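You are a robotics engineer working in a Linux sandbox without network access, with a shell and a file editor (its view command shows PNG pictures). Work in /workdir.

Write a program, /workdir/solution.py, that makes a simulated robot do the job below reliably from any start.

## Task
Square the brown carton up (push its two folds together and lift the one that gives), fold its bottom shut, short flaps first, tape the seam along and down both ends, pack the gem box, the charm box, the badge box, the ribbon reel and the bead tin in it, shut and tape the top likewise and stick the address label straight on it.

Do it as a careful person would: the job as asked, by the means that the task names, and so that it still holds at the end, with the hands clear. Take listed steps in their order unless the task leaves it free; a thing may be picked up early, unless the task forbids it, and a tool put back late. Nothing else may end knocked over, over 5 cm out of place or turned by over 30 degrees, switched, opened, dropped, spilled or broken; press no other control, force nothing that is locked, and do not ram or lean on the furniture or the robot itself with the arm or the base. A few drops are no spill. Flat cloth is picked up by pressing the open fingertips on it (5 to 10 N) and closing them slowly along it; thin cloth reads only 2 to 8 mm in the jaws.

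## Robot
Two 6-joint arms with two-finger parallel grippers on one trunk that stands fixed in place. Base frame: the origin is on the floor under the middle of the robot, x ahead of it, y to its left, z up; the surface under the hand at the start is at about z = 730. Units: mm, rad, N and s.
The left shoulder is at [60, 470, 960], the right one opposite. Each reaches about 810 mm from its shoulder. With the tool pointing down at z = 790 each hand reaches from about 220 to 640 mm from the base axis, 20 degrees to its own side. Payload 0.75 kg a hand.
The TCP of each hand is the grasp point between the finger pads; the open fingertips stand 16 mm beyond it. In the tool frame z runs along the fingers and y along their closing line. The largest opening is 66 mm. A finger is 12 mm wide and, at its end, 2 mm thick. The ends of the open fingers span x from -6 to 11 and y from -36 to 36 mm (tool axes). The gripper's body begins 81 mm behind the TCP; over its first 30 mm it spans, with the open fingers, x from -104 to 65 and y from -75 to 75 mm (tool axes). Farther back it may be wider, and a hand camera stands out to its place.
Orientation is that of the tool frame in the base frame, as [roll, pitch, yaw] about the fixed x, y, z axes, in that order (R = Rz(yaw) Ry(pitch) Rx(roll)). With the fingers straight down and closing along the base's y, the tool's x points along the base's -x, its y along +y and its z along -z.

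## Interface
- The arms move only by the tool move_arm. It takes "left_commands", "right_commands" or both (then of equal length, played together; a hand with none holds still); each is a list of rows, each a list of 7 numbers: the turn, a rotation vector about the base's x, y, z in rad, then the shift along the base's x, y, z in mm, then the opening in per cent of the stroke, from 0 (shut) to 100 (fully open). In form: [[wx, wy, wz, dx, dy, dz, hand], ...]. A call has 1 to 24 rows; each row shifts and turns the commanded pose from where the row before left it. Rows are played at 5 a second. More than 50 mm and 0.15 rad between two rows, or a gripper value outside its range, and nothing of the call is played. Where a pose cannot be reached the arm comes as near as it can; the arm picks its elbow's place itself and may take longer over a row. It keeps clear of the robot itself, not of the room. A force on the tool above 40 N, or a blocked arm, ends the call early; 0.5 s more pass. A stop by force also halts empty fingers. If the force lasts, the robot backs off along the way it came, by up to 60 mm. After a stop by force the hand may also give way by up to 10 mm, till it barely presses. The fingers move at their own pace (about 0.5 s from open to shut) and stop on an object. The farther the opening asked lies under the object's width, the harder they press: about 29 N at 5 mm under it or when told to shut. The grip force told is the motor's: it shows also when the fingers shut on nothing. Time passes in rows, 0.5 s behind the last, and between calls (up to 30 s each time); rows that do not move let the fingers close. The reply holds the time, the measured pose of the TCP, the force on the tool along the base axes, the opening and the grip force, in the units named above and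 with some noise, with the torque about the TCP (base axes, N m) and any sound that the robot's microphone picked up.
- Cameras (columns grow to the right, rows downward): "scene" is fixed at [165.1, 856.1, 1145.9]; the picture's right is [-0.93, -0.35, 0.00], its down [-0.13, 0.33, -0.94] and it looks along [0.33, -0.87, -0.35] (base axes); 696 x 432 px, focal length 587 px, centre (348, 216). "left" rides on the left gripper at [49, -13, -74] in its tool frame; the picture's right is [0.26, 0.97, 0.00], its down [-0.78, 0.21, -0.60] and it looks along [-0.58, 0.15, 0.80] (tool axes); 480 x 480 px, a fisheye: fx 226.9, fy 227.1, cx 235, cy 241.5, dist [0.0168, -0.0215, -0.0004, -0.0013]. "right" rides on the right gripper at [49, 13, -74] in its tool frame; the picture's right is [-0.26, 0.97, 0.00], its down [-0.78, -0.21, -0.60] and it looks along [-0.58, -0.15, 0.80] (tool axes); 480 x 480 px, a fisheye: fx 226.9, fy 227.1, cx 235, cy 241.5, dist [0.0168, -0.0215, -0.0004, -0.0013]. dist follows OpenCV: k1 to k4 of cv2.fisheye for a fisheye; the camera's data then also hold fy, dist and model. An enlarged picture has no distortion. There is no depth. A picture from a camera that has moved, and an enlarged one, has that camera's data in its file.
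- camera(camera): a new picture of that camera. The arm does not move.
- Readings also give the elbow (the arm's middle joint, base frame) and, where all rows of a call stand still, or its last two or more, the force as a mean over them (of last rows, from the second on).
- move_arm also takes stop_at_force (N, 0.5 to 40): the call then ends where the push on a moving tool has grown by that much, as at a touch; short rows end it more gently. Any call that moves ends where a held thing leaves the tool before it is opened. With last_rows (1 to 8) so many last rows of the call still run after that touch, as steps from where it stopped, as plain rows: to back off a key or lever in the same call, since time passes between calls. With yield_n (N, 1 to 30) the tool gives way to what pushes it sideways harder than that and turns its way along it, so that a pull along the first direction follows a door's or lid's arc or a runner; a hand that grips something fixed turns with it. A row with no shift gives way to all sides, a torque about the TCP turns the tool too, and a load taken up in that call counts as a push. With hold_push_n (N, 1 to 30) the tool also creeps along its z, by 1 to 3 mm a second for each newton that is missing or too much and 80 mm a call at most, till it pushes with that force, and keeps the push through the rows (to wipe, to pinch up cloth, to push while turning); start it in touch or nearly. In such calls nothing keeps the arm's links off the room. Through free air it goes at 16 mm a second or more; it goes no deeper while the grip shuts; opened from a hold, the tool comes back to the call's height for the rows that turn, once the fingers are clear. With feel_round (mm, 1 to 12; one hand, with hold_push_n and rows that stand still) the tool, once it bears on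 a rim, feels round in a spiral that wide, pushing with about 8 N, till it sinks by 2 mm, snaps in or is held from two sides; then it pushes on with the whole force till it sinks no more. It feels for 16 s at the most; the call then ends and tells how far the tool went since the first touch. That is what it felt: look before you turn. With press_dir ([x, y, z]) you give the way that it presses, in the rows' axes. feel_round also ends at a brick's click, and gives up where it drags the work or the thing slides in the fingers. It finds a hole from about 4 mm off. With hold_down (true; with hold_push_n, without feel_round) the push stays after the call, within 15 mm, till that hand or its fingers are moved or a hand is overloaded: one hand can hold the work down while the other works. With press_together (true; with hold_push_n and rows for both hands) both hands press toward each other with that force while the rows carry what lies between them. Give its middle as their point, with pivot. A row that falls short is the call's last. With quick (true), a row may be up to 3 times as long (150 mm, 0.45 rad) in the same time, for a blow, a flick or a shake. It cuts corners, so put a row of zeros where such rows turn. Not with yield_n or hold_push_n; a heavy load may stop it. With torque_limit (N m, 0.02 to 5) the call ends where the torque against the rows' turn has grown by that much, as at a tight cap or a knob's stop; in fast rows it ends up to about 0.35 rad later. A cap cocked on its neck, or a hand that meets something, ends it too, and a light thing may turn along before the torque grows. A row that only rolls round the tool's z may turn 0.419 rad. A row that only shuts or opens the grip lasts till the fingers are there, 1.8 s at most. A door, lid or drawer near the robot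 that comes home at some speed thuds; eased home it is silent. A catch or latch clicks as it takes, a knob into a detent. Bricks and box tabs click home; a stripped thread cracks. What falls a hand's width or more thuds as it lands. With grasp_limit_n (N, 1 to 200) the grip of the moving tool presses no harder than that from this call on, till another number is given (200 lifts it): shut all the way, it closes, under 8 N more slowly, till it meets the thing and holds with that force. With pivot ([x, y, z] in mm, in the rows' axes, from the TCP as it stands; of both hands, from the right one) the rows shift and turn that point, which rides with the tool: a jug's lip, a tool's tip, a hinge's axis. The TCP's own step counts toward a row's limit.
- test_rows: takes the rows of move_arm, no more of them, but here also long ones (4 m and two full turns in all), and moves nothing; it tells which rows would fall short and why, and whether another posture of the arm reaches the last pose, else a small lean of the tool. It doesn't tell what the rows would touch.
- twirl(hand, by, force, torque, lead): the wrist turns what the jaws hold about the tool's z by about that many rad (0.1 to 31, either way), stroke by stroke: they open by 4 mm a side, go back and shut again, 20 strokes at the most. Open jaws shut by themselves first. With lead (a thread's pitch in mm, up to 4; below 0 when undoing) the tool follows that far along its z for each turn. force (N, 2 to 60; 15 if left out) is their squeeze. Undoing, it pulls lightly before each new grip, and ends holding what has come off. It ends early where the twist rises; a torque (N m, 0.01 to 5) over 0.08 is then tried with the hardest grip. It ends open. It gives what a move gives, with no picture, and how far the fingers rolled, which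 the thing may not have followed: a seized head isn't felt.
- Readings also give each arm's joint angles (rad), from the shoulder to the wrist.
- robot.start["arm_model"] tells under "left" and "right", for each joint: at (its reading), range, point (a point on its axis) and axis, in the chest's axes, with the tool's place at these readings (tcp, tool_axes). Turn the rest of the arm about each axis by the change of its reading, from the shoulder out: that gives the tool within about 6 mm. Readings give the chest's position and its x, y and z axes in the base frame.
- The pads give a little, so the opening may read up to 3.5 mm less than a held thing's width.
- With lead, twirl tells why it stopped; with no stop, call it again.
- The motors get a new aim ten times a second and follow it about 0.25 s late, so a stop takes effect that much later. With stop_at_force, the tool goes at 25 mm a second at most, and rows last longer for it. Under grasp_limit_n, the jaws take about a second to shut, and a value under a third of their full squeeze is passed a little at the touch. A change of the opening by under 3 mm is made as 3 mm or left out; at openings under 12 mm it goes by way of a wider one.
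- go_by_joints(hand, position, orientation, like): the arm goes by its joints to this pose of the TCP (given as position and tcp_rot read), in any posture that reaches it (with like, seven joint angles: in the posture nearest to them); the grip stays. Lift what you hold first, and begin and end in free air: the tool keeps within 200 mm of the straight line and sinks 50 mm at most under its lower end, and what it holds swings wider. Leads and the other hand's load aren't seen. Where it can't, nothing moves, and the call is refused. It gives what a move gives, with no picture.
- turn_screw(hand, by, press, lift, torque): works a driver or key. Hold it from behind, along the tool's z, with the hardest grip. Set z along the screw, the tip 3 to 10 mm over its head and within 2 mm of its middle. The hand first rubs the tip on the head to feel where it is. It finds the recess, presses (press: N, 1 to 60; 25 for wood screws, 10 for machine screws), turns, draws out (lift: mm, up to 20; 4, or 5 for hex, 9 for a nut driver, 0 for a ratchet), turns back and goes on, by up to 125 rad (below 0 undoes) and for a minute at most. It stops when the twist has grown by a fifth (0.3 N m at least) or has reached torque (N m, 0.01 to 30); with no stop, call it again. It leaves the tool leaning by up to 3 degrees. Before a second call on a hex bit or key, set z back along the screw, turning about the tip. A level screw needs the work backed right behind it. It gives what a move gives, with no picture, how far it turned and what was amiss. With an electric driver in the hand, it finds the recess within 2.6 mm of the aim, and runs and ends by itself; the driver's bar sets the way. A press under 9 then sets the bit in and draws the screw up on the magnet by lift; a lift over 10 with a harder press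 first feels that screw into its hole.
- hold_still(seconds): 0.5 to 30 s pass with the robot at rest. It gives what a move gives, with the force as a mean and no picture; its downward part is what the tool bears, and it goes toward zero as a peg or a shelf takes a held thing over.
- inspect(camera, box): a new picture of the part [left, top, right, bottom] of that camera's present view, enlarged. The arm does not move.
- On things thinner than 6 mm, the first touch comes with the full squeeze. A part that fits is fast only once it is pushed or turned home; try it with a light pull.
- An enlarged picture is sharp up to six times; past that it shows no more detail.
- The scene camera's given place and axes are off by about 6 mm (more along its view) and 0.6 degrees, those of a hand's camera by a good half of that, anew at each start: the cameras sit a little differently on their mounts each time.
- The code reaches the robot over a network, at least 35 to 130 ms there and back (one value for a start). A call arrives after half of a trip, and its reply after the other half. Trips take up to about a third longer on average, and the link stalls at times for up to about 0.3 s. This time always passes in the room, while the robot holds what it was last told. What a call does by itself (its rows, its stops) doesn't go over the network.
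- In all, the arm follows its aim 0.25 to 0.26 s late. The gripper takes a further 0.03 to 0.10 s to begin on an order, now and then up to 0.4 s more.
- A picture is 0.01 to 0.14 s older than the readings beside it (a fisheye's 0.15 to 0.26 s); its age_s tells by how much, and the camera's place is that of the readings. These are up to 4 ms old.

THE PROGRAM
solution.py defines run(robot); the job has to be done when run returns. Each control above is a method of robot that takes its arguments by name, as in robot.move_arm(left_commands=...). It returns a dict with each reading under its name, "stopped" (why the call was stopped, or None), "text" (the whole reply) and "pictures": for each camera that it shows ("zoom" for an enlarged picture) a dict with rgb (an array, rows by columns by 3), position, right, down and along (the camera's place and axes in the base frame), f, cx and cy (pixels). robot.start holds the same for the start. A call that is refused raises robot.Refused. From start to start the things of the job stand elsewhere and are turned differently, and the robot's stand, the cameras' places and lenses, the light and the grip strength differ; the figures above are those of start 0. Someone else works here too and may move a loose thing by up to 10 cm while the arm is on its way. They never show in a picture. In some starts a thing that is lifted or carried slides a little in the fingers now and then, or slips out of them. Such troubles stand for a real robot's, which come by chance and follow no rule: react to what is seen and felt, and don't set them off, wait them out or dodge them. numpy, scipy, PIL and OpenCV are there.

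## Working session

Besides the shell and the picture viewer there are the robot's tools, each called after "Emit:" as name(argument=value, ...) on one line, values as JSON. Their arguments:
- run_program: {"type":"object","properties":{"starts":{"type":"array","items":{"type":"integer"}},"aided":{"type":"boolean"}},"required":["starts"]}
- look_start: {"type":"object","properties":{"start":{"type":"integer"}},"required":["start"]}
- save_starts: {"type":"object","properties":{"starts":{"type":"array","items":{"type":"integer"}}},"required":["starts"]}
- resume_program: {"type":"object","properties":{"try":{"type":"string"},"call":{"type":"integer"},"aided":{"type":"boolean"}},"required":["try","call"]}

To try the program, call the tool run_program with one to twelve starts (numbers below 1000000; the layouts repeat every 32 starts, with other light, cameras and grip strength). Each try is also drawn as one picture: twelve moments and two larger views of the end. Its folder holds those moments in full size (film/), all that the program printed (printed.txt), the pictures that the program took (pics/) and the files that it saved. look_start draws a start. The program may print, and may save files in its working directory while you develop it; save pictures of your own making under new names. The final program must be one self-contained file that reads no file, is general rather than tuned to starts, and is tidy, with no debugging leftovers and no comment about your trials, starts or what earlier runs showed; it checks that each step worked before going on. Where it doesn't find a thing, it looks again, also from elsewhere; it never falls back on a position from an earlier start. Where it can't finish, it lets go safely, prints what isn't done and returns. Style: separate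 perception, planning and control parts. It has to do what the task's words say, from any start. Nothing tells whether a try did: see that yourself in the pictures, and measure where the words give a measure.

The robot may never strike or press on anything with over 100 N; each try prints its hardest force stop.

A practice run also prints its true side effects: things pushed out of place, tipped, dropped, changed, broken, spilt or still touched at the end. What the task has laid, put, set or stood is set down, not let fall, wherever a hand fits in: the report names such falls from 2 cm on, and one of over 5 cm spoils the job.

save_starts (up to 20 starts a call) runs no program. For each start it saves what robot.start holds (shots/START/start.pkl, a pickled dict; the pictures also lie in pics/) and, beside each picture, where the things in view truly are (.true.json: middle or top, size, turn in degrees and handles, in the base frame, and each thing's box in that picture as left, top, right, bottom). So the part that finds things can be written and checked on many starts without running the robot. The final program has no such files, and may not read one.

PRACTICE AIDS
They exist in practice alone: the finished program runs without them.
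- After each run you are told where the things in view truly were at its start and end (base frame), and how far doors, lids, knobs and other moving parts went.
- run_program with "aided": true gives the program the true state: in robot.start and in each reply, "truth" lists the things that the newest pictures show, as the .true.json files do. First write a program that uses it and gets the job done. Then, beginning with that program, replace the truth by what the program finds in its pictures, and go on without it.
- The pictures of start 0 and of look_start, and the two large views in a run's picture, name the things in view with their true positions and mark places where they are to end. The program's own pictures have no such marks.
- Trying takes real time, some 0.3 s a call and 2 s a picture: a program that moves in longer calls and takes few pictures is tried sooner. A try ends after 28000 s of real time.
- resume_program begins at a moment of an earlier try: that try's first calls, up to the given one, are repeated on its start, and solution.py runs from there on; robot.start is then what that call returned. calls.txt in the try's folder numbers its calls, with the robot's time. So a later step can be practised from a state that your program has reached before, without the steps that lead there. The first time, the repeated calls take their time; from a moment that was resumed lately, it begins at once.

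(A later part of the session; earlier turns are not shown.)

```bash
cd /workdir; cat src/n_job.py
```

```text
# ---------------------------------------------------------------- the job
def both(make):
    return {side: make(side) for side in SIDE}


def along(K, *force):
    return K[:3, :3] @ force


def drag_flat(crew, spot):
    """Slide the flat carton under the fingertips of both hands."""
    C = crew.world.carton.T
    for side in SIDE:
        crew.fly(side, drag_pose(C, side, 60), drag_pose(C, side, 0), drag_pose(spot, side, 0))
    crew.move(**both(lambda s: drag_pose(C, s, 15)), grip=both(lambda s: 0))
    crew.move(**both(lambda s: drag_pose(C, s, -4)), step=6)
    crew.move(**both(lambda s: drag_pose(spot, s, -4)), step=12, turn=0.05)
    crew.move(**both(lambda s: drag_pose(spot, s, 60)))
    crew.world.carton.put(spot)


def pin_ledge(crew, C):
    """Feel outward from the upper layer till the left fingertips press on the lower one; tells their pose."""
    out, level = -2.0, crew.touch('left', ledge_pose(C @ shift(6, 0, 0), 4)) + 4 - 2 * BOARD
    for _ in range(8):
        T = ledge_pose(C @ shift(-out, 0, 0), level)
        if crew.touch('left', T) < 3:
            crew.move([above(T, -1)] * 3, push={'left': (0, 0, -19)})
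        height = crew.height('left', T)
        print('   ledge', level, out, height, apply(inv(C) @ crew.arm['left'].at, TIP))
        if -1.8 < height < 2:
            return T
        out += 2.0 if height > 0 else -1.3
    raise Stuck('the lower layer was not felt')


def open_folds(crew):
    """Pin the lower layer, push the far fold toward the near one and lead it up and over till the creases give."""
    carton = crew.world.carton
    C, wall = carton.T, min(carton.wall, 58)
    crew.fly('right', above(fold_pose(C, wall, 22), 70), *(fold_pose(C, a) for a in (wall, 90, 132)))
    crew.fly('left', drawn_back(ledge_pose(C, 12), 60), ledge_pose(C, 0))
    crew.move(drawn_back(ledge_pose(C, 12), 15), above(fold_pose(C, wall, 22), 20), grip={'left': 0, 'right': 40})
    crew.move(right=fold_pose(C, wall, 22), step=8)
    crew.settle('right')
    pin = pin_ledge(crew, C)
    arc = lambda a, b, step: [fold_pose(C, w) for w in np.linspace(a, b, 2 + int(abs(b - a) / step))]
    crew.move(right=fold_pose(C, wall), step=4)
    crew.move(right=arc(wall, 132, 4))
    crew.move(right=arc(132, 58, 7) + arc(58, 132, 7), step=15)
    crew.wait(5)
    crew.move(right=arc(132, 58, 7), step=15)
    crew.move(above(pin, 8), fold_pose(C, 58, 10))
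    crew.move(drawn_back(ledge_pose(C, 15), 40), above(fold_pose(C, 58, 60), 60))
    carton.x[4] = 87


def square_carton(crew):
    carton = crew.world.carton
    for attempt in range(8):
        crew.find_carton()
        if carton.wall > 82:
            return
        spot = squaring_spot(crew.world) if carton.wall < 10 and attempt != 3 else None
        if spot is None:
            open_folds(crew)
        else:
            drag_flat(crew, spot)
    raise Stuck('the carton does not stay square')


def carry_carton(crew, K, rise, lower, lift):
    """Take the carton by a flap and stand it with its middle at K."""
    (side, path), least = carrying(crew.world, K, lift)
    print('carry', side, least)
    crew.rest(other(side))
    crew.fly(side, *path)
    crew.move(**{side: path[0]}, grip={side: 40})
    crew.move(**{side: path[1]}, step=15)
    crew.settle(side, within=2)
    crew.fingers(**{side: 0})
    if not 1 < crew.arm[side].width < 8:
        raise Stuck('the flap was missed')
    crew.move(**{side: path[2:-2]}, step=15, turn=0.08)
    crew.move(**{side: above(path[-2], -2)}, step=6)
    crew.fingers(**{side: 40})
    crew.world.carton.stand(K, rise, lower)
    crew.move(**{side: path[-1]}, step=15)


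def stand_at_best(crew, spots, margins, rise, lower, lift):
    """Bring the carton to a spot that suits the next step, unless it stands at one."""
    carton = crew.world.carton
    best, wanted = choose(spots, margins, 20)
    print('spot', best[:2, 3], yaw_of(best), vec(*margins(best)))
    for _ in range(3):
        if carton.rise and min(margins(carton.K)) >= min(wanted - 8, 8):
            return
        carry_carton(crew, best, rise, lower, lift)
        crew.find_carton()


def stand_carton(crew):
    world = crew.world
    stand_at_best(crew, standing_spots(world, ON_FLAPS, 430, -60, 144), lambda K: shutting_margins(world, K, ON_FLAPS), ON_FLAPS, OPEN, 15)


def fold_short_flaps(crew):
    """Lay both short flaps over and pinch them far in, so that they spring back no further than level."""
    carton = crew.world.carton
    K = carton.K
    paths = both(lambda s: short_flap_path(K, s))
    down = both(lambda s: (0, 0, -2))
    for side in SIDE:
        crew.fly(side, *paths[side], end_pose(K, side, 15, -30), end_pose(K, side, 15, 100))
    crew.move(**both(lambda s: paths[s][:2]), grip=both(lambda s: STROKE))
    crew.move(**both(lambda s: paths[s][2:7]), step=8, push=both(lambda s: along(K, -2.5 * SIDE[s], 0, -2.5)))
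    crew.move(**both(lambda s: paths[s][7:] + [end_pose(K, s, 12, -30)]), step=8, push=down)
    crew.fingers(left=22, right=22)
    crew.wait(0.5)
    print('   pinch', [(crew.arm[s].width, crew.arm[s].lag) for s in SIDE]); _tr()
    crew.fingers(left=STROKE, right=STROKE)
    crew.move(**both(lambda s: end_pose(K, s, 15, 100)))
    carton.x[5:7] = 85
    crew.find_carton()


def fold_long_flaps(crew):
    """Fold the long flaps one after the other; the left hand is left holding both down."""
    carton = crew.world.carton
    K = carton.K
    anvil = anvil_path(K)
    crew.fly('left', *anvil, far_flap_pose(K, 0, 25), hold_pose(K, 0))
    crew.fly('right', near_flap_pose(K, 0, 25, 60), near_flap_pose(K, 0, 15), near_flap_pose(K, 90, x=-25))
    crew.move(anvil[0], near_flap_pose(K, 0, 25, 60), grip={'left': 45, 'right': STROKE})
    crew.move(anvil[1:], [near_flap_pose(K, 0, 15), near_flap_pose(K, 0)])
    for a, b in ((0, 20), (20, 45), (45, 70), (70, 90)):
        crew.move([anvil[-1]] * 4, [near_flap_pose(K, bend) for bend in np.linspace(a, b, 5)[1:]], step=8,
                  push={'left': along(K, 0, 6 * cs(b), 0), 'right': along(K, 0, -6 * cs(b), -6 * sn(b))})
    pin = near_flap_pose(K, 90, up=-1)
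    crew.move(right=pin, push={'right': (0, 0, -14)})
    print('pin', crew.arm['right'].lag)
    crew.move([left_on_top(K, 150, -65, 50), left_on_top(K, 150, -110, 55)])
    crew.move(far_flap_pose(K, 0, 25), grip={'left': 0})
    for a, b in ((0, 20), (20, 45), (45, 70), (70, 90)):
        crew.move([far_flap_pose(K, bend) for bend in np.linspace(a, b, 5)[1:]], [pin] * 4, step=8,
                  push={'left': along(K, 0, 5 * cs(b), -5 * sn(b)), 'right': along(K, 0, -3 * cs(b), -14)})
    crew.move(right=near_flap_pose(K, 90, up=3, x=-25), push={'right': (0, 0, -4)}, step=10)
    crew.move(far_flap_pose(K, 90, up=10), push={'left': (0, 0, -3)})
    crew.move(hold_pose(K, 10), grip={'left': 50}, push={'left': (0, 0, -3)}, step=5)
    crew.move(hold_pose(K, -1), push={'left': (0, 0, -12)}, step=5)
    print('hold', crew.arm['left'].lag)
    crew.move(right=near_flap_pose(K, 90, 40, 100, x=-25))
    carton.x[5:] = 90


def take_gun(crew):
    world, arm = crew.world, crew.arm['right']
    gun = world.gun
    crew.find(gun, ('right', 260, 65))
    G = gun.T @ Gun.MIDDLE
    path = gun_path(G, world.solids(gun))[0]
    crew.fly('right', *path)
    crew.move(right=path[1:], grip={'right': STROKE}, step=15)
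    crew.settle('right')
    crew.fingers(right=0)
    print('gun width', arm.width)
    if not 12 < arm.width < 26:
        raise Stuck('the handle was missed')
    crew.hold('right', gun, GUN_HELD, path[-1], 5.0)
    crew.move(right=above(path[-1], 200), step=15)


def tape_seam(crew):
    """Run the gun up the far end, along the seam and down the near end, while the left hand holds the carton."""
    world, carton = crew.world, crew.world.carton
    crew.update(carton, *(crew.look_at('right', carton.centre, 300, 45, turn) for turn in (-30, 30)))
    take_gun(crew)
    K = carton.K
    held = GUN_HELD
    P = lambda s, z, lean: roller_pose(K, held, s, z, lean)
    crew.fly('right', P(-155, 45, 20), P(-126, -50, 0), P(-126, 12, 0), P(0, 12, 22), P(126, 12, 55), P(126, -50, 55))
    held = crew.in_hand('right', world.gun, held)
    print('held', world.gun.match.x, world.gun.match.share, apply(held, Gun.ROLLER) - apply(GUN_HELD, Gun.ROLLER))
    roll = lambda path, *force, step=5: crew.move(right=[P(*p) for p in path], push={'right': along(K, *force)}, step=step)
    hold = above(crew.arm['left'].goal, 0)
    crew.move(hold, push={'left': (0, 0, -15)})
    roll([(-150, -20, 5), (-140, -68, 0)], 0, 0, 0, step=15)
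    crew.settle('right')
    roll([(-124, -66, 0)], 6.5, 0, -2)
    roll([(-124, -2, 0)], 6.5, 0, -2)
    print('far', len(crew.heard))
    roll([(-113.5 - 12 * cs(a), 12 * sn(a), a / 9) for a in range(15, 91, 15)], 0, 0, -9, step=4)
    roll([(-50, 12, 15)], 0, 0, -9)
    crew.move(hold)
    crew.move([above(hold, 30), left_on_top(K, 150, -110, 65)], step=15)
    roll([(60, 12, 30), (100, 12, 35)], 0, 0, -9)
    print('top', len(crew.heard))
    crew.move([side_hold_pose(K @ shift(20, -40, 0), 60), side_hold_pose(K, 20)], grip={'left': 0})
    crew.move(side_hold_pose(K, -1), push={'left': (0, 0, -15)}, step=5)
    roll([(112, 12, 42), (122, 10, 48), (128, 2, 52), (128, -10, 55)], 0, 0, -3, step=4)
    roll([(123.75, -12, 55)], -5.5, 0, -2, step=2)
    roll([(123.75, -66, 55)], -5.5, 0, -2)
    print('near', len(crew.heard))
    roll([(135, -64, 50)], 0, 0, 0)
    roll([(150, -20, 45), (150, 70, 30)], 0, 0, 0, step=10)
    crew.move(side_hold_pose(K, -1))
    crew.move([side_hold_pose(K, 30), drawn_back(side_hold_pose(K, 50), 60)], step=15)
    crew.rest('left')
    crew.put_back('right')
    crew.find_carton()


def turn_over(crew):
    world, carton = crew.world, crew.world.carton
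    end, least = choose(turning_ends(carton.K), lambda end: turning_margins(world, carton.K, carton.wall, end), 15)
    print('turn', end, least)
    middles, hands, ends, _ = turning_over(carton.K, carton.wall, *end)
    squeeze = lambda K: both(lambda s: along(K @ CLAMP, -8 * SIDE[s], 0, 0))
    for side in SIDE:
        crew.fly(side, above(ends[side][0], 90), ends[side][0], *hands[side])
    crew.move(**both(lambda s: ends[s][0]), grip=both(lambda s: STROKE))
    crew.move(**both(lambda s: blend(hands[s][0], ends[s][0], 0.25)))
    crew.move(**both(lambda s: hands[s][0]), step=5)
    crew.move(**both(lambda s: [hands[s][0]] * 3), push=squeeze(middles[0]))
    crew.move(**both(lambda s: above(hands[s][0], 20)), push=squeeze(middles[0]), step=5)
    for k in range(1, len(middles), 3):
        crew.move(**both(lambda s: [above(T, 20) for T in hands[s][k:k + 3]]), push=squeeze(middles[k + 2]), step=15, turn=0.08)
    crew.move(**both(lambda s: above(hands[s][-1], -2)), push=squeeze(middles[-1]), step=5)
    crew.move(**both(lambda s: [above(hands[s][-1], -2)] * 3))
    crew.move(**both(lambda s: above(ends[s][1], 10)), step=10)
    crew.move(**both(lambda s: above(drawn_back(ends[s][1], 15), 120)))
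    carton.stand(middles[-1] @ pose(rx(180)), ON_BOTTOM, SHUT)
    carton.x[3] = world.table
    crew.find_carton()


def stand_for_packing(crew):
    world = crew.world
    stand_at_best(crew, standing_spots(world, ON_BOTTOM, 420, 30, 135), lambda K: packing_margins(world, K), ON_BOTTOM, SHUT, 10)


def take_item(crew, item):
    """Pick an item up with the left hand; tells how it sits there."""
    world, arm = crew.world, crew.arm['left']
    crew.find(item, ('left', 200, 70))
    way = picking(world, item)[0]
    crew.fly('left', *way)
    crew.move(way[:2], grip={'left': STROKE}, step=15)
    planned = item.T
    if crew.update(item, crew.look('left')) > 12:
        raise Stuck('the %s was moved' % item.name)
    way, held, least = picking(world, item)
    if gap(way[1], arm.goal)[1] > 0.5:
        raise Stuck('the %s was turned' % item.name)
    crew.move(way[1], step=15)
    crew.settle('left')
    crew.move(way[2], step=8)
    crew.fingers(left=0)
    print('pick', item.name, least, arm.width, arm.lag, gap(planned, item.T)[0])
    if abs(arm.width - item.width) > 6:
        raise Stuck('the %s was missed' % item.name)
    crew.hold('left', item, held, way[2])
    crew.move(above(way[2], 50), step=12)
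    return held


def pack_item(crew, item):
    world, arm = crew.world, crew.arm['left']
    carton, packed = world.carton, [s for other_item in world.packed for s in other_item.solids()]
    crew.look_at('right', carton.centre, 380, 45, -10)
    held = take_item(crew, item)
    crew.fly('left', *lowering(carton, item, held, packed)[0])
    held = crew.in_hand('left', item, held)
    if crew.update(carton, crew.look_at('right', carton.centre, 380, 45, -10)) > 25:
        raise Stuck('the carton was moved')
    way, least = lowering(carton, item, held, packed)
    print('   held', item.match.x, item.match.share, 'lower', least)
    crew.move(way[:3], step=15)
    crew.settle('left')
    crew.move(way[3:], step=8)
    crew.settle('left', within=1.5)
    crew.fingers(left=item.width + 8)
    crew.let_go('left', berth(carton.K, item))
    world.loose.remove(item)
    world.packed.append(item)
    crew.move([above(way[-1], 60), way[1], way[0]], step=15)
    print('   in', sighted(item, [crew.look('left')], world, False), apply(inv(carton.K), item.T[:3, 3]), item.match.share)


def pack(crew):
    for item in crew.world.items:
        if item not in crew.world.packed:
            persist(crew, pack_item, item)
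    crew.find_carton()


def persist(crew, step, *args):
    """Do a step; where it goes wrong, back off and begin it anew."""
    for tries_left in range(3, -1, -1):
        try:
            return step(crew, *args)
        except (Stuck, crew.robot.Refused) as trouble:
            print('%s; backing off' % trouble)
            crew.back_off()
            if not tries_left:
                raise


def stand_for_shutting(crew):
    world = crew.world
    stand_at_best(crew, standing_spots(world, ON_BOTTOM, 420, -45, 144), lambda K: shutting_margins(world, K, ON_BOTTOM), ON_BOTTOM, SHUT, 2)


def stick_label(crew):
    world, arm = crew.world, crew.arm['right']
    label, K = world.label, world.carton.K
    crew.find(label, ('right', 220, 65, -30), ('right', 220, 50, 40))
    (yaw, tilt, half), least = labelling(world)
    print('label', yaw, tilt, half, least)
    L = label.T @ shift(label.hub)
    take = L @ label_grip(tilt, yaw)
    away = lambda x, z=0: L @ shift(-x, 0, z) @ inv(L) @ take
    crew.fly('right', away(60, 60), away(35), take)
    crew.move(right=away(35), grip={'right': 30})
    crew.settle('right')
    crew.move(right=take, step=8)
    crew.settle('right')
    crew.fingers(right=0)
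    crew.move(right=away(5, 30), step=5)
    crew.move(right=away(5, 120), step=15)
    place = K @ shift(0, half, TOP)
    lay = place @ label_grip(30, yaw)
    crew.fly('right', above(lay, 90), above(lay, 8))
    crew.move(right=above(lay, 50), step=10)
    crew.settle('right')
    crew.move(right=above(lay, 8), step=5)
    dab = lambda x, y, z: tip_at(along_left(), apply(place, (x, y, z)), (-4, 0, 16))
    crew.fly('left', dab(35, 0, 60), dab(35, 0, 0))
    crew.move(dab(35, 0, 15), grip={'left': 0})
    crew.move(dab(35, 0, -1), push={'left': (0, 0, -6)}, step=5)
    crew.fingers(right=26)
    crew.move(right=place @ shift(-30, 0, 12) @ inv(place) @ lay, step=4)
    crew.move(right=place @ shift(-60, 0, 80) @ inv(place) @ lay)
    for x in (0, -35):
        crew.move([above(crew.arm['left'].goal, 15), dab(x, 0, 15)], step=10)
        crew.move(dab(x, 0, -1), push={'left': (0, 0, -6)}, step=5)
    crew.move(above(crew.arm['left'].goal, 60))
    crew.find_carton()


def along_left():
    return rz(-65) @ frame((sn(30), 0, -cs(30)), (0, 1, 0))


STEPS = (('survey', Crew.survey), ('square', square_carton), ('stand', stand_carton), ('short', fold_short_flaps),
         ('long', fold_long_flaps), ('tape', tape_seam), ('turn', turn_over), ('packspot', stand_for_packing),
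         ('pack', pack), ('topspot', stand_for_shutting), ('short2', fold_short_flaps), ('long2', fold_long_flaps),
         ('tape2', tape_seam), ('label', stick_label))
```

```bash
cd /workdir; cat src/k_ctl.py src/m_crew.py
```

```text
# ---------------------------------------------------------------- control
STIFFNESS = vec(60, 300, 250, 40, 50, 10)
FRICTION_PLAY = vec(4, 12, 6, 2.5, 2.5, 4.5) * 1e-3


def floats(*parts):
    return [float(x) for part in parts for x in np.ravel(part)]


class Arm:
    """One arm: how its readings err, where it is to be, and what it was last told."""
    idle, holds = True, None

    def __init__(self, side, rig):
        self.side, self.rig = side, rig
        self.offsets, self.camera, self.white = np.zeros(6), None, None
        self.grip = 100.0
        self.load, self.weight = np.zeros((0, 3)), 0.0
        self.bias = np.zeros(6)
        self.assume(self.read)

    @property
    def read(self):
        r = self.rig.reply
        return pose(Rotation.from_euler('xyz', r[self.side + '_tcp_rot']).as_matrix(), r[self.side + '_position'])

    @property
    def q(self):
        told = np.delete(self.rig.reply[self.side + '_joint angles'], 2)
        q = joints_for(self.side, self.read, told)
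        return told if q is None or np.abs(q - told).max() > 0.03 else q

    @property
    def at(self):
        """Where the tool truly is."""
        return chain(self.side, self.q + self.offsets)[0]

    @property
    def goal(self):
        return chain(self.side, self.aim + self.offsets)[0]

    @property
    def lag(self):
        return self.at[:3, 3] - self.goal[:3, 3]

    @property
    def width(self):
        return self.rig.reply[self.side + '_width']

    @property
    def points(self):
        """Points on the hand and on what it holds, in the tool's axes."""
        return np.vstack([hand_points(self.width), self.load])

    def place(self, view):
        """Put a view of this arm's camera where that camera truly was."""
        view.tool, view.on_tool, view.white = chain(self.side, view.q + self.offsets)[0], self.camera, self.white
        view.T = view.tool @ self.camera

    def assume(self, commanded):
        """Start anew from the measured posture, with this as the pose last commanded."""
        self.aim = self.q
        self.commanded = commanded
        sent = joints_for(self.side, commanded, self.aim)
        self.sent = self.aim if sent is None else sent
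        self.way, self.push = np.zeros(6), np.zeros(3)

    def give(self, q, force):
        """How far the soft joints must be told ahead to bear the arm's weight and to push with a force."""
        T, pts, axes = chain(self.side, q)
        torque = np.einsum('ij,ij->i', axes, np.cross((T[:3, 3] - pts) / 1000, force + self.weight * UP))
        out = np.cross(axes[1], UP) / 1000
        hand = pts[3] + 0.3 * (T[:3, 3] - pts[3])
        return torque / STIFFNESS - vec(0, 0.04 * (hand - pts[1]) @ out, 0.03 * (hand - pts[2]) @ out, 0, 0, 0)

    def order(self, q, force):
        """The joint angles to command so that the readings come to q."""
        self.way = np.clip(self.way + (q - self.aim) / 0.002, -1, 1)
        self.aim, self.push = q, force
        return q + self.bias + self.way * FRICTION_PLAY + self.give(q, force)


class Rig:
    """Moves the arms in true poses and takes pictures."""

    def __init__(self, robot):
        self.robot, self.reply = robot, robot.start
        self.arm = {s: Arm(s, self) for s in SIDE}
        self.heard = []

    def _keep(self, reply):
        self.reply = reply
        self.heard += [line for line in reply['text'].split('\n') if line.startswith('heard')]

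    def _play(self, orders):
        """Command lists of joint angles."""
        poses = {s: [self.arm[s].commanded] for s in orders}
        for row in zip(*orders.values()):
            ends = {s: chain(s, q)[0] for s, q in zip(orders, row)}
            n = max(1, *(math.ceil(max(d / 49, a / 0.145)) for d, a in (gap(poses[s][-1], ends[s]) for s in orders)))
            for s in orders:
                poses[s] += [blend(poses[s][-1], ends[s], (i + 1) / n) for i in range(n)]
        for first in range(0, len(next(iter(poses.values()))) - 1, 24):
            part = {s: p[first:first + 25] for s, p in poses.items()}
            rows = {s + '_commands': [floats(rotvec(B[:3, :3] @ A[:3, :3].T), B[:3, 3] - A[:3, 3], self.arm[s].grip)
                                      for A, B in zip(p, p[1:])] for s, p in part.items()}
            self._keep(self.robot.move_arm(**rows))
            if self.reply['stopped'] or 'out of reach' in self.reply['text']:
                self._broke_off(part)
                raise Stuck('a move ended early')
            for s in orders:
                self.arm[s].commanded = part[s][-1]
        for s in orders:
            self.arm[s].sent = orders[s][-1]

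    def _broke_off(self, part):
        for s, arm in self.arm.items():
            if 'measured one' in self.reply['text']:
                arm.assume(arm.read)
            elif s in part:
                passed = between(part[s][:1] + part[s], 2.0, 0.01)
                arm.assume(min(passed, key=lambda T: np.dot(gap(T, arm.read), (1, 30))))

    def move(self, left=None, right=None, grip=None, push=None, step=35.0, turn=0.11):
        """Lead the tools along straight lines through poses; at the end they push with the forces given."""
        paths = {s: p if isinstance(p, list) else [p] for s, p in zip(SIDE, (left, right)) if p is not None}
        dense = {s: [self.arm[s].goal] for s in paths}
        for ends in zip(*paths.values()):
            starts = [p[-1] for p in dense.values()]
            n = max(1, *(math.ceil(max(d / step, a / turn)) for d, a in map(gap, starts, ends)))
            for s, A, B in zip(paths, starts, ends):
                dense[s] += [blend(A, B, (i + 1) / n) for i in range(n)]
        postures_ = {}
        for s in paths:
            arm = self.arm[s]
            postures_[s], least = follow(s, dense[s][1:], arm.aim + arm.offsets)
            if least < -0.15:
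                raise Stuck('the %s hand cannot reach its place' % s)
        orders = {}
        for s, qs in postures_.items():
            arm = self.arm[s]
            forces = np.linspace(arm.push, np.array((push or {}).get(s, (0, 0, 0)), float), len(qs) + 1)[1:]
            orders[s] = [arm.order(q - arm.offsets, f) for q, f in zip(qs, forces)]
        for s, opening in (grip or {}).items():
            self.arm[s].grip = 100 * min(opening / STROKE, 1.0)
        self._play(orders)

    def settle(self, *sides, within=1.0):
        """Make up for what the tools still lack of their goals, in free air."""
        for _ in range(3):
            orders = {}
            for s in sides:
                arm = self.arm[s]
                d, a = gap(arm.at, arm.goal)
                if d > within or a > 0.012 * within:
                    lack = arm.aim - arm.q
                    arm.bias = arm.sent - arm.q - arm.way * FRICTION_PLAY - arm.give(arm.aim, arm.push)
                    arm.way = np.where(np.abs(lack) > 0.001, np.sign(lack), arm.way)
                    orders[s] = [arm.order(arm.aim, arm.push)] * 2
            if not orders:
                return
            self._play(orders)

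    def fingers(self, **openings):
        for s, opening in openings.items():
            self.arm[s].grip = 100 * min(opening / STROKE, 1.0)
        self._play({s: [self.arm[s].sent] * 3 for s in openings})

    def wait(self, seconds):
        self._keep(self.robot.hold_still(seconds=seconds))

    def jump(self, side, q):
        """Go to a posture close by with the robot's own joint move, which can pass a straight wrist."""
        arm = self.arm[side]
        sent = q + arm.give(q, np.zeros(3))
        T = chain(side, sent)[0]
        self._keep(self.robot.go_by_joints(
            hand=side, position=floats(T[:3, 3]), like=floats(np.insert(sent, 2, 0)),
            orientation=floats(Rotation.from_matrix(T[:3, :3]).as_euler('xyz'))))
        arm.assume(T)
        arm.aim, arm.sent = q, sent

    def swing(self, side, stops, pace=1.0):
        """Turn the joints evenly from one true posture to the next."""
        arm, orders = self.arm[side], []
        arm.bias = np.zeros(6)

        def leg(b):
            a = arm.aim
            fine = [chain(side, q)[0] for q in np.linspace(a, b, 11)]
            n = max(np.abs(b - a).max() / 0.2, *(10 * max(d / 44, w / 0.135) for d, w in map(gap, fine, fine[1:])))
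            return [arm.order(q, np.zeros(3)) for q in np.linspace(a, b, math.ceil(n / pace + 1e-6) + 1)[1:]]

        for q in stops:
            q = q - arm.offsets
            if q[4] * arm.aim[4] < 0:
                before, after = (arm.aim + q) / 2, (arm.aim + q) / 2
                before[4], after[4] = 0.3 * np.sign(arm.aim[4]), 0.3 * np.sign(q[4])
                self._play({side: orders + leg(before)})
                self.jump(side, after)
                orders = []
            orders += leg(q)
        self._play({side: orders})
        if np.abs(arm.q - arm.aim).max() > 0.3:
            arm.assume(arm.commanded)
            raise Stuck('the %s arm took another posture' % side)

    def look(self, side):
        arm = self.arm[side]
        self.wait(0.5)
        view = View(self.robot.camera(camera=side)['pictures'][side])
        view.side, view.q, view.opening, view.on_tool = side, arm.q, arm.width, inv(arm.read) @ view.T
        if arm.camera is not None:
            arm.place(view)
        return view


# ---------------------------------------------------------------- control: getting about and looking
# where the camera stands, what it looks at, and its roll: for the left hand, and mirrored for the right
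SURVEY = (((380, 370, 1080), (470, 360), 0), ((500, 330, 1060), (590, 330), 0), ((440, 120, 1010), (400, 0), -45),
          ((380, 90, 1080), (450, 30), 0), ((540, 70, 950), (650, -50), 75), ((220, 0, 1090), (600, 150), 45),
          ((270, 100, 1070), (750, 200), 105), ((240, 180, 1030), (600, -100), 15), ((230, 470, 1120), (450, 100), -45),
          ((530, 460, 950), (500, -50), 45), ((270, 490, 990), (550, 150), 30), ((230, 450, 1050), (550, 150), 90))


class Crew(Rig):
    """The two arms among the things on the table."""

    def __init__(self, robot):
        super().__init__(robot)
        self.world = World()

    def obstacles(self, side, *without):
        held = [arm.holds for arm in self.arm.values()]
        return self.world.solids(*held, *without) + [self.world.top] + hand_solids(self.arm[other(side)].at)

    def go(self, side, q, *without):
        arm = self.arm[side]
        self.swing(side, route(side, arm.aim + arm.offsets, q, self.obstacles(side, *without), arm.points))

    def fly(self, side, *path):
        """Bring a hand to the beginning of a path, in a posture from which it can follow the rest."""
        arm = self.arm[side]
        q, least = best_posture(side, path, arm.aim + arm.offsets)
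        if q is None:
            raise Stuck('the %s hand cannot reach its place' % side)
        mate = self.arm[other(side)]
        if mate.idle and clearance(np.vstack([apply(T, arm.points) for T in path]), hand_solids(mate.at)) < 30:
            self.rest(mate.side)
        self.go(side, q)
        arm.idle = False

    def rest(self, side):
        arm = self.arm[side]
        if np.abs(arm.aim + arm.offsets - REST)[:3].max() > 0.05:
            self.go(side, np.r_[REST[:3], arm.aim[3], 0.5 * np.sign(arm.aim[4]), arm.aim[5]])
        arm.idle = True

    def look(self, side):
        view = super().look(side)
        if self.arm[side].camera is not None:
            view.screens = [self.world.aisle] + hand_solids(self.arm[other(side)].at)
        return view

    def look_at(self, side, target, distance, rise, turn=0.0):
        self.fly(side, outlook(side, target, distance, rise, turn, self.obstacles(side), self.arm[side].points))
        self.arm[side].idle = True
        return self.look(side)

    def survey(self):
        """Look the table over, learn from that how the arms and cameras truly stand, and find everything."""
        self.wait(1.0)
        for side in SIDE:
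            self.jump(side, self.arm[side].q)
        self.go('left', REST)
        views = []
        for side in ('right', 'left'):
            mirror = vec(1, SIDE[side], 1)
            for eye, target, roll in SURVEY:
                self.go(side, joints_for(side, aimed(side, eye * mirror, (*target, 750) * mirror, roll * SIDE[side]), REST))
                views.append(self.look(side))
            self.go(side, REST)
        found, marks, rays = calibrate(views)
        if rays < 500:
            raise Stuck('the cameras see too little to be calibrated')
        for side, arm in self.arm.items():
            arm.offsets, arm.camera = found[side]
            arm.white = table_white([v for v in views if v.side == side])
        for v in views:
            self.arm[v.side].place(v)
        world = self.world
        world.table, world.edge, world.board = TABLE, table_edge(views), board_solid(marks)
        missing = [thing for thing in world.loose if not sighted(thing, views, world)]
        for thing in missing:
            self.seek(thing)
        world.table = np.median([thing.x[3] for thing in world.loose])
        for thing in world.loose:
            thing.x[3] = (thing.x[3] + world.table) / 2

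    def seek(self, thing):
        """Look for a thing all over the table."""
        views = []
        places = [(self.world.edge + x, y) for y in range(-480, 481, 160) for x in (110, 290)]
        last = (450, 0) if thing.x is None else thing.x[:2]
        for place in sorted(places, key=lambda p: np.linalg.norm(np.subtract(p, last))):
            views.append(self.look_at('left' if place[1] >= 0 else 'right', vec(*place, TABLE), 330, 65))
            if sighted(thing, views[-4:], self.world):
                return
        raise Stuck('the %s is nowhere to be seen' % thing.name)

    def find(self, thing, *outlooks):
        """Look at a thing from some outlooks (hand, distance, rise, turn) till it is seen where it was expected."""
        for _ in range(4):
            thing.x[3], expected = self.world.table, thing.centre
            views = [self.look_at(side, expected, *outlook_) for side, *outlook_ in outlooks]
            if not sighted(thing, views, self.world):
                self.seek(thing)
            elif np.linalg.norm(thing.centre - expected) < 0.25 * thing.size:
                return views
        raise Stuck('the %s cannot be made out' % thing.name)

    def find_carton(self):
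        return self.find(self.world.carton, ('left', 340, 50, 20), ('right', 340, 50, -20))

    def update(self, thing, *views):
        """Make sure that a thing is still about where it was; tells how far it has moved."""
        expected = thing.centre
        if not sighted(thing, views, self.world, False):
            raise Stuck('the %s is not where it was' % thing.name)
        return np.linalg.norm(thing.centre - expected)

    def hold(self, side, thing, held, taken_at, weight=0.0):
        """Take note that a hand holds a thing, and of the pose in which it can put it back."""
        arm = self.arm[side]
        arm.holds, arm.taken_at, arm.weight = thing, taken_at, weight
        arm.load = apply(held, points_of(thing.own_solids()))

    def let_go(self, side, T=None):
        arm = self.arm[side]
        if T is not None:
            arm.holds.put(T)
        arm.holds, arm.load, arm.weight = None, np.zeros((0, 3)), 0.0

    def in_hand(self, side, thing, held):
        """See how a thing sits in a hand."""
        if self.arm[side].width < 10:
            raise Stuck('the %s has slipped out' % thing.name)
        return seen_in_hand(thing, super().look(side), held)

    def put_back(self, side):
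        arm = self.arm[side]
        place = arm.taken_at
        self.fly(side, above(place, 120), place)
        self.move(**{side: above(place, 2)}, step=15)
        self.fingers(**{side: STROKE})
        self.let_go(side)
        self.move(**{side: [drawn_back(above(place, 2), 20), above(drawn_back(place, 20), 80)]}, step=15)

    def back_off(self):
        """Take both hands off the work, with what they hold put back."""
        for side, arm in self.arm.items():
            if arm.holds and arm.width < 10:
                self.let_go(side)
            if not arm.holds:
                self.fingers(**{side: min(arm.width + 15, STROKE)})
            if not arm.idle:
                for way_out in (above(drawn_back(arm.goal, 40), 70), above(arm.goal, 40), drawn_back(arm.goal, 60)):
                    with contextlib.suppress(Stuck):
                        self.move(**{side: way_out}, step=15)
                        break
        for side, arm in self.arm.items():
            if arm.holds:
                self.put_back(side)
            self.rest(side)

    def height(self, side, T):
        """How much higher the fingertips are than in the pose T."""
        tips = np.vstack(finger_points(self.arm[side].width))
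        return apply(self.arm[side].at, tips)[:, 2].min() - apply(T, tips)[:, 2].min()

    def touch(self, side, T):
        """Set the fingertips down on what lies under the pose T; tells how much higher than there it is."""
        self.move(**{side: above(T, 12)})
        self.move(**{side: above(T, 9)})
        self.settle(side)
        self.move(**{side: above(T, -3)}, step=3)
        return self.height(side, T)
```

```bash
cd /workdir; cat src/a_kin.py src/b_shapes.py
```

```text
import contextlib
import functools
import itertools
import math

import cv2
import numpy as np
from scipy import ndimage
from scipy.optimize import least_squares
from scipy.spatial.transform import Rotation

# ---------------------------------------------------------------- geometry
TABLE = 730.0
UP = np.array([0.0, 0.0, 1.0])
SIDE = {'left': 1.0, 'right': -1.0}


def vec(*a):
    return np.array(a, float)


def unit(a):
    a = np.asarray(a, float)
    return a / max(np.linalg.norm(a), 1e-12)


def rot(axis, deg):
    return Rotation.from_rotvec(unit(axis) * math.radians(deg)).as_matrix()


def sn(deg):
    return math.sin(math.radians(deg))


def cs(deg):
    return math.cos(math.radians(deg))


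def rx(deg):
    return np.array([[1, 0, 0], [0, cs(deg), -sn(deg)], [0, sn(deg), cs(deg)]])


def ry(deg):
    return np.array([[cs(deg), 0, sn(deg)], [0, 1, 0], [-sn(deg), 0, cs(deg)]])


def rz(deg):
    return np.array([[cs(deg), -sn(deg), 0], [sn(deg), cs(deg), 0], [0, 0, 1]])


def rotvec(R):
    return Rotation.from_matrix(R).as_rotvec()


def pose(R=None, p=(0, 0, 0)):
    T = np.eye(4)
    if R is not None:
        T[:3, :3] = R
    T[:3, 3] = p
    return T


def shift(x, y=None, z=None):
    return pose(None, x if y is None else (x, y, z))


def inv(T):
    return pose(T[:3, :3].T, -T[:3, :3].T @ T[:3, 3])


def apply(T, pts):
    return np.asarray(pts, float) @ T[:3, :3].T + T[:3, 3]


def frame(z, y):
    """Tool axes with the fingers along z and the closing line as near y as may be."""
    z = unit(z)
    x = unit(np.cross(y, z))
    return np.column_stack([x, np.cross(z, x), z])


def tip_at(R, point, part=(1.5, 0, 16)):
    """The tool pose with the axes R that has a part of the tool at a point."""
    return pose(R, np.asarray(point, float) - R @ np.asarray(part, float))


def blend(A, B, s):
    R = Rotation.from_rotvec(s * rotvec(B[:3, :3] @ A[:3, :3].T)).as_matrix() @ A[:3, :3]
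    return pose(R, A[:3, 3] + s * (B[:3, 3] - A[:3, 3]))


def gap(A, B):
    """Distance in mm and angle in rad between two poses."""
    return np.linalg.norm(A[:3, 3] - B[:3, 3]), np.linalg.norm(rotvec(A[:3, :3] @ B[:3, :3].T))


def wrap(deg, period=360.0):
    return (deg + period / 2) % period - period / 2


def heading(v):
    return math.degrees(math.atan2(v[1], v[0]))


def gauss_newton(residuals, x, h):
    r = residuals(x)
    J = np.column_stack([(residuals(x + h * e) - r) / h for e in np.eye(len(x))])
    return x - np.linalg.lstsq(J, r, rcond=None)[0]


# ---------------------------------------------------------------- arm model
UPPER, FORE, HAND_LEN, BEND = 305.9, 300.0, 200.0, 0.1974
LOW = vec(-3.05, -1.81, 0.035, -3.05, -1.83, -3.05)
HIGH = vec(3.05, 1.22, 3.10, 3.05, 2.19, 3.05)


def shoulder(side):
    return vec(60.0, 470.0 * SIDE[side], 960.0)


def chain(side, q):
    """Tool pose, and the points and axes of the six joints."""
    s = -SIDE[side]
    d = math.degrees
    R1 = rz(d(s * q[0]))
    R2 = R1 @ ry(d(q[1]))
    R3 = R2 @ ry(d(q[2]))
    R4 = R3 @ rz(d(s * q[3]))
    R5 = R4 @ ry(d(q[4]))
    R6 = R5 @ rz(d(s * q[5]))
    top = shoulder(side)
    elbow = top + R2 @ vec(math.sin(BEND), 0, math.cos(BEND)) * UPPER
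    wrist = elbow + R3[:, 2] * FORE
    points = np.array([top, top, elbow, wrist, wrist, wrist])
    axes = np.array([s * UP, R1[:, 1], R1[:, 1], s * R3[:, 2], R4[:, 1], s * R5[:, 2]])
    return pose(R6, wrist + R6[:, 2] * HAND_LEN), points, axes


def postures(side, T):
    """The two sets of joint angles (elbow up, wrist either way) that give a tool pose."""
    s = -SIDE[side]
    w = T[:3, 3] - T[:3, 2] * HAND_LEN - shoulder(side)
    reach = np.linalg.norm(w)
    if not 120 < reach < UPPER + FORE - 0.5:
        return []
    inner = math.acos((UPPER ** 2 + reach ** 2 - FORE ** 2) / (2 * UPPER * reach))
    knee = math.pi - math.acos((UPPER ** 2 + FORE ** 2 - reach ** 2) / (2 * UPPER * FORE))
    turn = math.atan2(w[1], w[0])
    q1 = math.atan2(math.hypot(w[0], w[1]), w[2]) - inner - BEND
    q2 = knee + BEND
    M = (rz(math.degrees(turn)) @ ry(math.degrees(q1 + q2))).T @ T[:3, :3]
    options = []
    for sign in (1, -1):
        a = math.atan2(sign * M[1, 2], sign * M[0, 2])
        c = math.atan2(sign * M[2, 1], -sign * M[2, 0])
        options.append(vec(s * turn, q1, q2, s * a, sign * math.acos(np.clip(M[2, 2], -1, 1)), s * c))
    return options


def joints_for(side, T, near):
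    """The posture for a tool pose that lies nearest to `near`; None out of reach."""
    options = [near + np.angle(np.exp(1j * (q - near))) for q in postures(side, T)]
    return min(options, key=lambda q: np.abs(q - near).sum()) if options else None


def between(poses, step=35.0, turn=0.11):
    """The path through some poses in small steps, without the first pose."""
    out = []
    for A, B in zip(poses, poses[1:]):
        d, a = gap(A, B)
        n = max(1, math.ceil(max(d / step, a / turn)))
        out += [blend(A, B, (i + 1) / n) for i in range(n)]
    return out


def room(q):
    """How far in rad a posture is from the joints' ends and a straight wrist; 150 mm of spare reach count as a rad."""
    spare = 604 - (UPPER + FORE) * math.cos((q[2] - BEND) / 2)
    return min((q - LOW).min(), (HIGH - q).min(), spare / 150, abs(q[4]) - 0.1)


def follow(side, poses, q):
    """Postures along a path from the posture q on, and the least room on the way."""
    out, least = [], room(q)
    for T in poses:
        nxt = joints_for(side, T, q)
        if nxt is None:
            return None, -9.0
        least = min(least, room(nxt), 1.0 - np.abs(nxt - q).max())
        q = nxt
        out.append(q)
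    return out, least


def best_posture(side, poses, near=None):
    """The posture to begin a path in, and the least room on the way."""
    way = between(poses, 60.0, 0.2)
    found = [(follow(side, way, q)[1], q) for q in postures(side, poses[0])]
    if not found:
        return None, -9.0
    away = (lambda q: 0.0) if near is None else (lambda q: 0.01 * np.abs(q - near).sum())
    least, q = max(found, key=lambda f: min(f[0], 0.2) - away(f[1]))
    return q, least


# ---------------------------------------------------------------- shapes
class Solid:
    """A convex prism: an outline in the x-y plane of the pose T, between two heights."""

    def __init__(self, T, outline, low, high):
        self.T, self.outline, self.low, self.high = T, np.asarray(outline, float), low, high

    def moved(self, T):
        return Solid(T @ self.T, self.outline, self.low, self.high)

    def planes(self):
        side = np.roll(self.outline, -1, 0) - self.outline
        n = np.column_stack([side[:, 1], -side[:, 0], np.zeros(len(side))])
        n /= np.linalg.norm(n, axis=1, keepdims=True)
        return np.vstack([n, UP, -UP]), np.r_[(n[:, :2] * self.outline).sum(1), self.high, -self.low]

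    def edges(self, step):
        """Points along the edges, and the edges' directions, in the solid's own axes."""
        low, high = (np.column_stack([self.outline, np.full(len(self.outline), z)]) for z in (self.low, self.high))
        a, b = np.vstack([low, high, low]), np.vstack([np.roll(low, -1, 0), np.roll(high, -1, 0), high])
        length = np.linalg.norm(b - a, axis=1)
        count = np.where(length < 4.0, 0, np.ceil(length / step)).astype(int)
        k = np.repeat(np.arange(len(a)), count)
        t = (np.arange(len(k)) - (np.cumsum(count) - count)[k] + 0.5) / count[k]
        return a[k] + t[:, None] * (b - a)[k], (b - a)[k] / length[k, None]

    def points(self, step=20.0):
        """The corners, and points along the edges."""
        corners = [(x, y, z) for x, y in self.outline for z in (self.low, self.high)]
        return apply(self.T, np.vstack([corners, self.edges(step)[0]]))

    def distance(self, pts):
        """How far points lie outside (a little too small off the corners); below 0 inside."""
        n, d = self.planes()
        return (apply(inv(self.T), pts) @ n.T - d).max(-1)

    def entry(self, eye, rays):
        """How far along each ray the solid is met; infinite where it is missed."""
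        n, d = self.planes()
        speed = rays @ self.T[:3, :3] @ n.T
        t = (d - n @ apply(inv(self.T), eye)) / np.where(np.abs(speed) < 1e-9, 1e-9, speed)
        near, far = np.where(speed < -1e-9, t, 0).max(-1), np.where(speed >= -1e-9, t, np.inf).min(-1)
        return np.where(near < far, near, np.inf)


def block(x, y, z, T=np.eye(4)):
    (x0, x1), (y0, y1) = sorted(x), sorted(y)
    return Solid(T, [(x0, y0), (x1, y0), (x1, y1), (x0, y1)], min(z), max(z))


def drum(radius, z, T=np.eye(4)):
    a = np.linspace(0, 2 * math.pi, 25)[:-1]
    return Solid(T, 1.006 * radius * np.column_stack([np.cos(a), np.sin(a)]), min(z), max(z))


def points_of(solids, step=20.0):
    return np.vstack([s.points(step) for s in solids])


def bounds(solids, T):
    pts = apply(inv(T), points_of(solids))
    return block(*zip(pts.min(0), pts.max(0)), T)


def on_table(x, y, yaw, z=TABLE):
    return pose(rz(yaw), (x, y, z))


def yaw_of(T):
    return heading(T[:3, 0])


STROKE = 66.0
TIP = vec(1.5, 0, 16)
HAND_BODY = points_of([block((-21, 17), (-76, 76), (-97, -73)), block((-116, -65), (-26, 26), (-137, -95)),
                       block((17, 63), (-28, 28), (-92, -70)), block((-40, 35), (-36, 36), (-215, -97))], 13)
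ROBOT_BODY = block((-300, 195), (-700, 700), (0, 850))


def finger_points(opening):
    """Points on each of the two fingers, in the tool's axes."""
    cuts = ((16, (-4, 7), (0, 2)), (0, (-10, 10), (1, 9)), (-16, (-16, 14), (3, 16)), (-32, (-22, 20), (4, 23)),
            (-48, (-28, 26), (5, 26)), (-62, (-25, 22), (5, 30)))
    return [np.array([(x, s * (opening / 2 + y), z) for z, xs, ys in cuts for x in xs for y in ys]) for s in (1, -1)]


def hand_points(opening=STROKE):
    return np.vstack([*finger_points(opening), HAND_BODY])


BOARD = 3.5
LONG, SHORT = 110.0, 75.0
LONG_HINGE, SHORT_HINGE, LONG_FLAP, SHORT_FLAP = 46.0, 42.0, 75.0, 71.0
OPEN, SHUT = (0.0, 0.0, 0.0, 0.0), (90.0, 90.0, 90.0, 90.0)
TOP, ON_FLAPS, ON_BOTTOM, FLOOR = LONG_HINGE + BOARD, LONG_HINGE + LONG_FLAP, 47.0, -39.5


def carton_solids(K, wall, upper=OPEN, lower=OPEN):
    """Walls and flaps. K is the middle, with x along the seam and z out of an opening; `wall` is the angle between
    the walls. The flaps' bends come in the order: end at +x, end at -x, side at +y, side at -y."""
    slant = vec(cs(wall), sn(wall), 0)
    sides = ((vec(LONG, 0, 0), wall - 180), (vec(-LONG, 0, 0), wall), (SHORT * slant, 0), (-SHORT * slant, 180))
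    sizes = 2 * ((SHORT, SHORT_HINGE, SHORT_FLAP),) + 2 * ((LONG, LONG_HINGE, LONG_FLAP),)
    solids, face = [], (-BOARD / 2, BOARD / 2)
    for (middle, yaw), (half, hinge, length), *bends in zip(sides, sizes, upper, lower):
        P = K @ pose(rz(yaw), middle) @ shift(0, BOARD / 2, 0)
        solids.append(block((-half - 1, half + 1), face, (-hinge, hinge), P))
        for end, bend in zip((1, -1), bends):
            solids.append(block((2.5 - half, half - 2.5), face, (0, end * length), P @ pose(rx(end * bend), (0, 0, end * hinge))))
    return solids


def lying(C, wall):
    """The middle of the carton that lies with its front wall at C (x toward its top end)."""
    return C @ pose(np.column_stack([(0, -1, 0), UP, (-1, 0, 0)]), (0, -SHORT * cs(wall), BOARD + SHORT * sn(wall)))


class Thing:
    """Something that is known by its outline. Its first four figures x are its place, its yaw and the table's height;
    `parts` gives its solids by colour for any such figures."""
    x = None
    turns = np.arange(-45, 46, 7.5)
    hub, size, share = vec(0, 0, 0), 100, 0.45

    @property
    def T(self):
        return on_table(*self.x[:4])

    @property
    def centre(self):
        return apply(self.T, self.hub)

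    def guess(self, point):
        """Figures that put the middle of its colour at a point."""
        return vec(*(point - self.hub)[:2], 0, point[2] - self.hub[2])

    def spread(self, x):
        """How far each figure may be off."""
        return (10, 10, 10, 3)

    def variants(self, x):
        return [x]

    def put(self, T):
        self.x = np.r_[T[:2, 3], yaw_of(T), T[2, 3], self.x[4:]]


class Item(Thing):
    """A thing to pack: a box (x along its length) or a drum with a coloured disc on top."""
    share = 0.55

    def __init__(self, name, colour, width, height, length=None, disc=None):
        self.name, self.colour, self.width, self.height = name, colour, width, height
        self.length, self.disc = length or width, disc
        self.hub, self.size = vec(0, 0, height), width
        self.turns = [0.0] if disc else np.arange(0, 180, 15.0)

    def body(self, T):
        if self.disc:
            return drum(self.width / 2, (0, self.height), T)
        return block((-self.length / 2, self.length / 2), (-self.width / 2, self.width / 2), (0, self.height), T)

    def parts_at(self, T):
        return {self.colour: [drum(self.disc, (self.height - 0.2, self.height), T) if self.disc else self.body(T)]}

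    def parts(self, x):
        return self.parts_at(on_table(*x))

    def own_solids(self):
        return [self.body(np.eye(4))]

    def solids(self):
        return [self.body(self.T)]


class Gun(Thing):
    """The tape gun. Its axes lie in its middle, with x toward its head and z along the axis of its roll."""
    name, colour, hub, share = 'tape gun', 'orange', vec(35.5, 9.5, 53), 0.6
    MIDDLE, ROLL, ROLLER = shift(0, 0, 29), shift(35.5, 9.5, 0), vec(141.5, -50.5, 0)
    BODY = [drum(56, (-29, 29), ROLL), block((-154, 0), (-29, -6), (-15, 15)), block((70, 154), (-63, -5), (-29, 29))]

    def parts_at(self, G):
        return {'red': [drum(37.5, (23.8, 24), G @ self.ROLL), block((-153, -23), (-27, -8), (-12, 12), G)]}

    def parts(self, x):
        return self.parts_at(on_table(*x) @ self.MIDDLE)

    def own_solids(self):
        return self.BODY

    def solids(self):
        return [s.moved(self.T @ self.MIDDLE) for s in self.BODY]


class Label(Thing):
    """The address label on its feeder, with x along its length."""
    name, colour, hub, size = 'address label', 'white', vec(0, 0, 75), 90
    HALF = vec(57, 38)

    def parts_at(self, L):
        return {'white': [block(*np.outer(self.HALF, (-1, 1)), (-0.2, 0), L)]}

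    def parts(self, x):
        return self.parts_at(on_table(*x) @ shift(self.hub))

    def solids(self):
        return [block((-33, 86), (-60, 60), (0, 75), self.T)]


class Carton(Thing):
    """Its further figures are the angle between its walls and the bends of the four flaps that are to be shut next.
    While it lies, its place is that of its front wall; when it stands, `rise` is the height of its middle."""
    name, colour, size = 'carton', 'brown', 240
    rise, lower = None, OPEN

    @property
    def wall(self):
        return 2.0 if self.x is None else self.x[4]

    @property
    def hub(self):
        return self.middle(vec(0, 0, 0, 0, self.wall))[:3, 3]

    @property
    def K(self):
        return self.middle(self.x)

    def guess(self, point):
        x = super().guess(point)
        return np.r_[x, self.wall, OPEN] if self.x is None else np.r_[x[:2], self.x[2:]]

    def spread(self, x):
        return (20, 20, 10, 1, *(0.3 if x[4] < 5 else 6,) * 5)

    def variants(self, x):
        if self.rise or x[4] < 5:
            return [x]
        return [x] + [np.r_[x[:4], wall, OPEN] for wall in (2, 25, 50, 70)]

    def stand(self, K, rise, lower):
        """Take it to stand with its middle at K and its upper flaps open."""
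        self.rise, self.lower = rise, lower
        self.x = vec(*K[:2, 3], yaw_of(K), K[2, 3] - rise, 90, *OPEN)

    def middle(self, x):
        C = on_table(*x[:4])
        return C @ shift(0, 0, self.rise) if self.rise else lying(C, x[4])

    def parts(self, x):
        K = self.middle(x)
        shade = [block((-106, 106), (-71, 71), (-self.rise, 1 - self.rise), K)] if self.rise else []
        return {'brown': carton_solids(K, x[4], x[5:], self.lower) + shade}

    def solids(self):
        return [bounds(self.parts(self.x)['brown'], self.K)]


class World:
    """What is known of the table and the things on it."""

    def __init__(self):
        self.carton, self.gun, self.label = Carton(), Gun(), Label()
        self.items = [Item('gem box', 'purple', 50, 28, length=100), Item('charm box', 'pink', 50, 30, length=60),
                      Item('badge box', 'teal', 45, 25, length=75), Item('ribbon reel', 'red', 52, 28, disc=21),
                      Item('bead tin', 'yellow', 54, 26, disc=22.5)]
        self.loose = [self.carton, self.gun, self.label, *self.items]
        self.packed = []
        self.table, self.edge = TABLE + 80, 200.0
        self.board = block((0, 400), (-500, 500), (-100, 500), pose(ry(27), (600, 0, TABLE)))

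    @property
    def top(self):
        return block((self.edge, 1200), (-900, 900), (0, self.table))

    @property
    def aisle(self):
        """Where the floor shows in front of the table."""
        return block((-900, self.edge + 10), (-2000, 2000), (self.table - 1, self.table))

    def solids(self, *without):
        """All that stands on or by the table, but for some things."""
        things = [t for t in self.loose if t.x is not None and t not in without]
        return [ROBOT_BODY, self.board] + [s for t in things for s in t.solids()]
```

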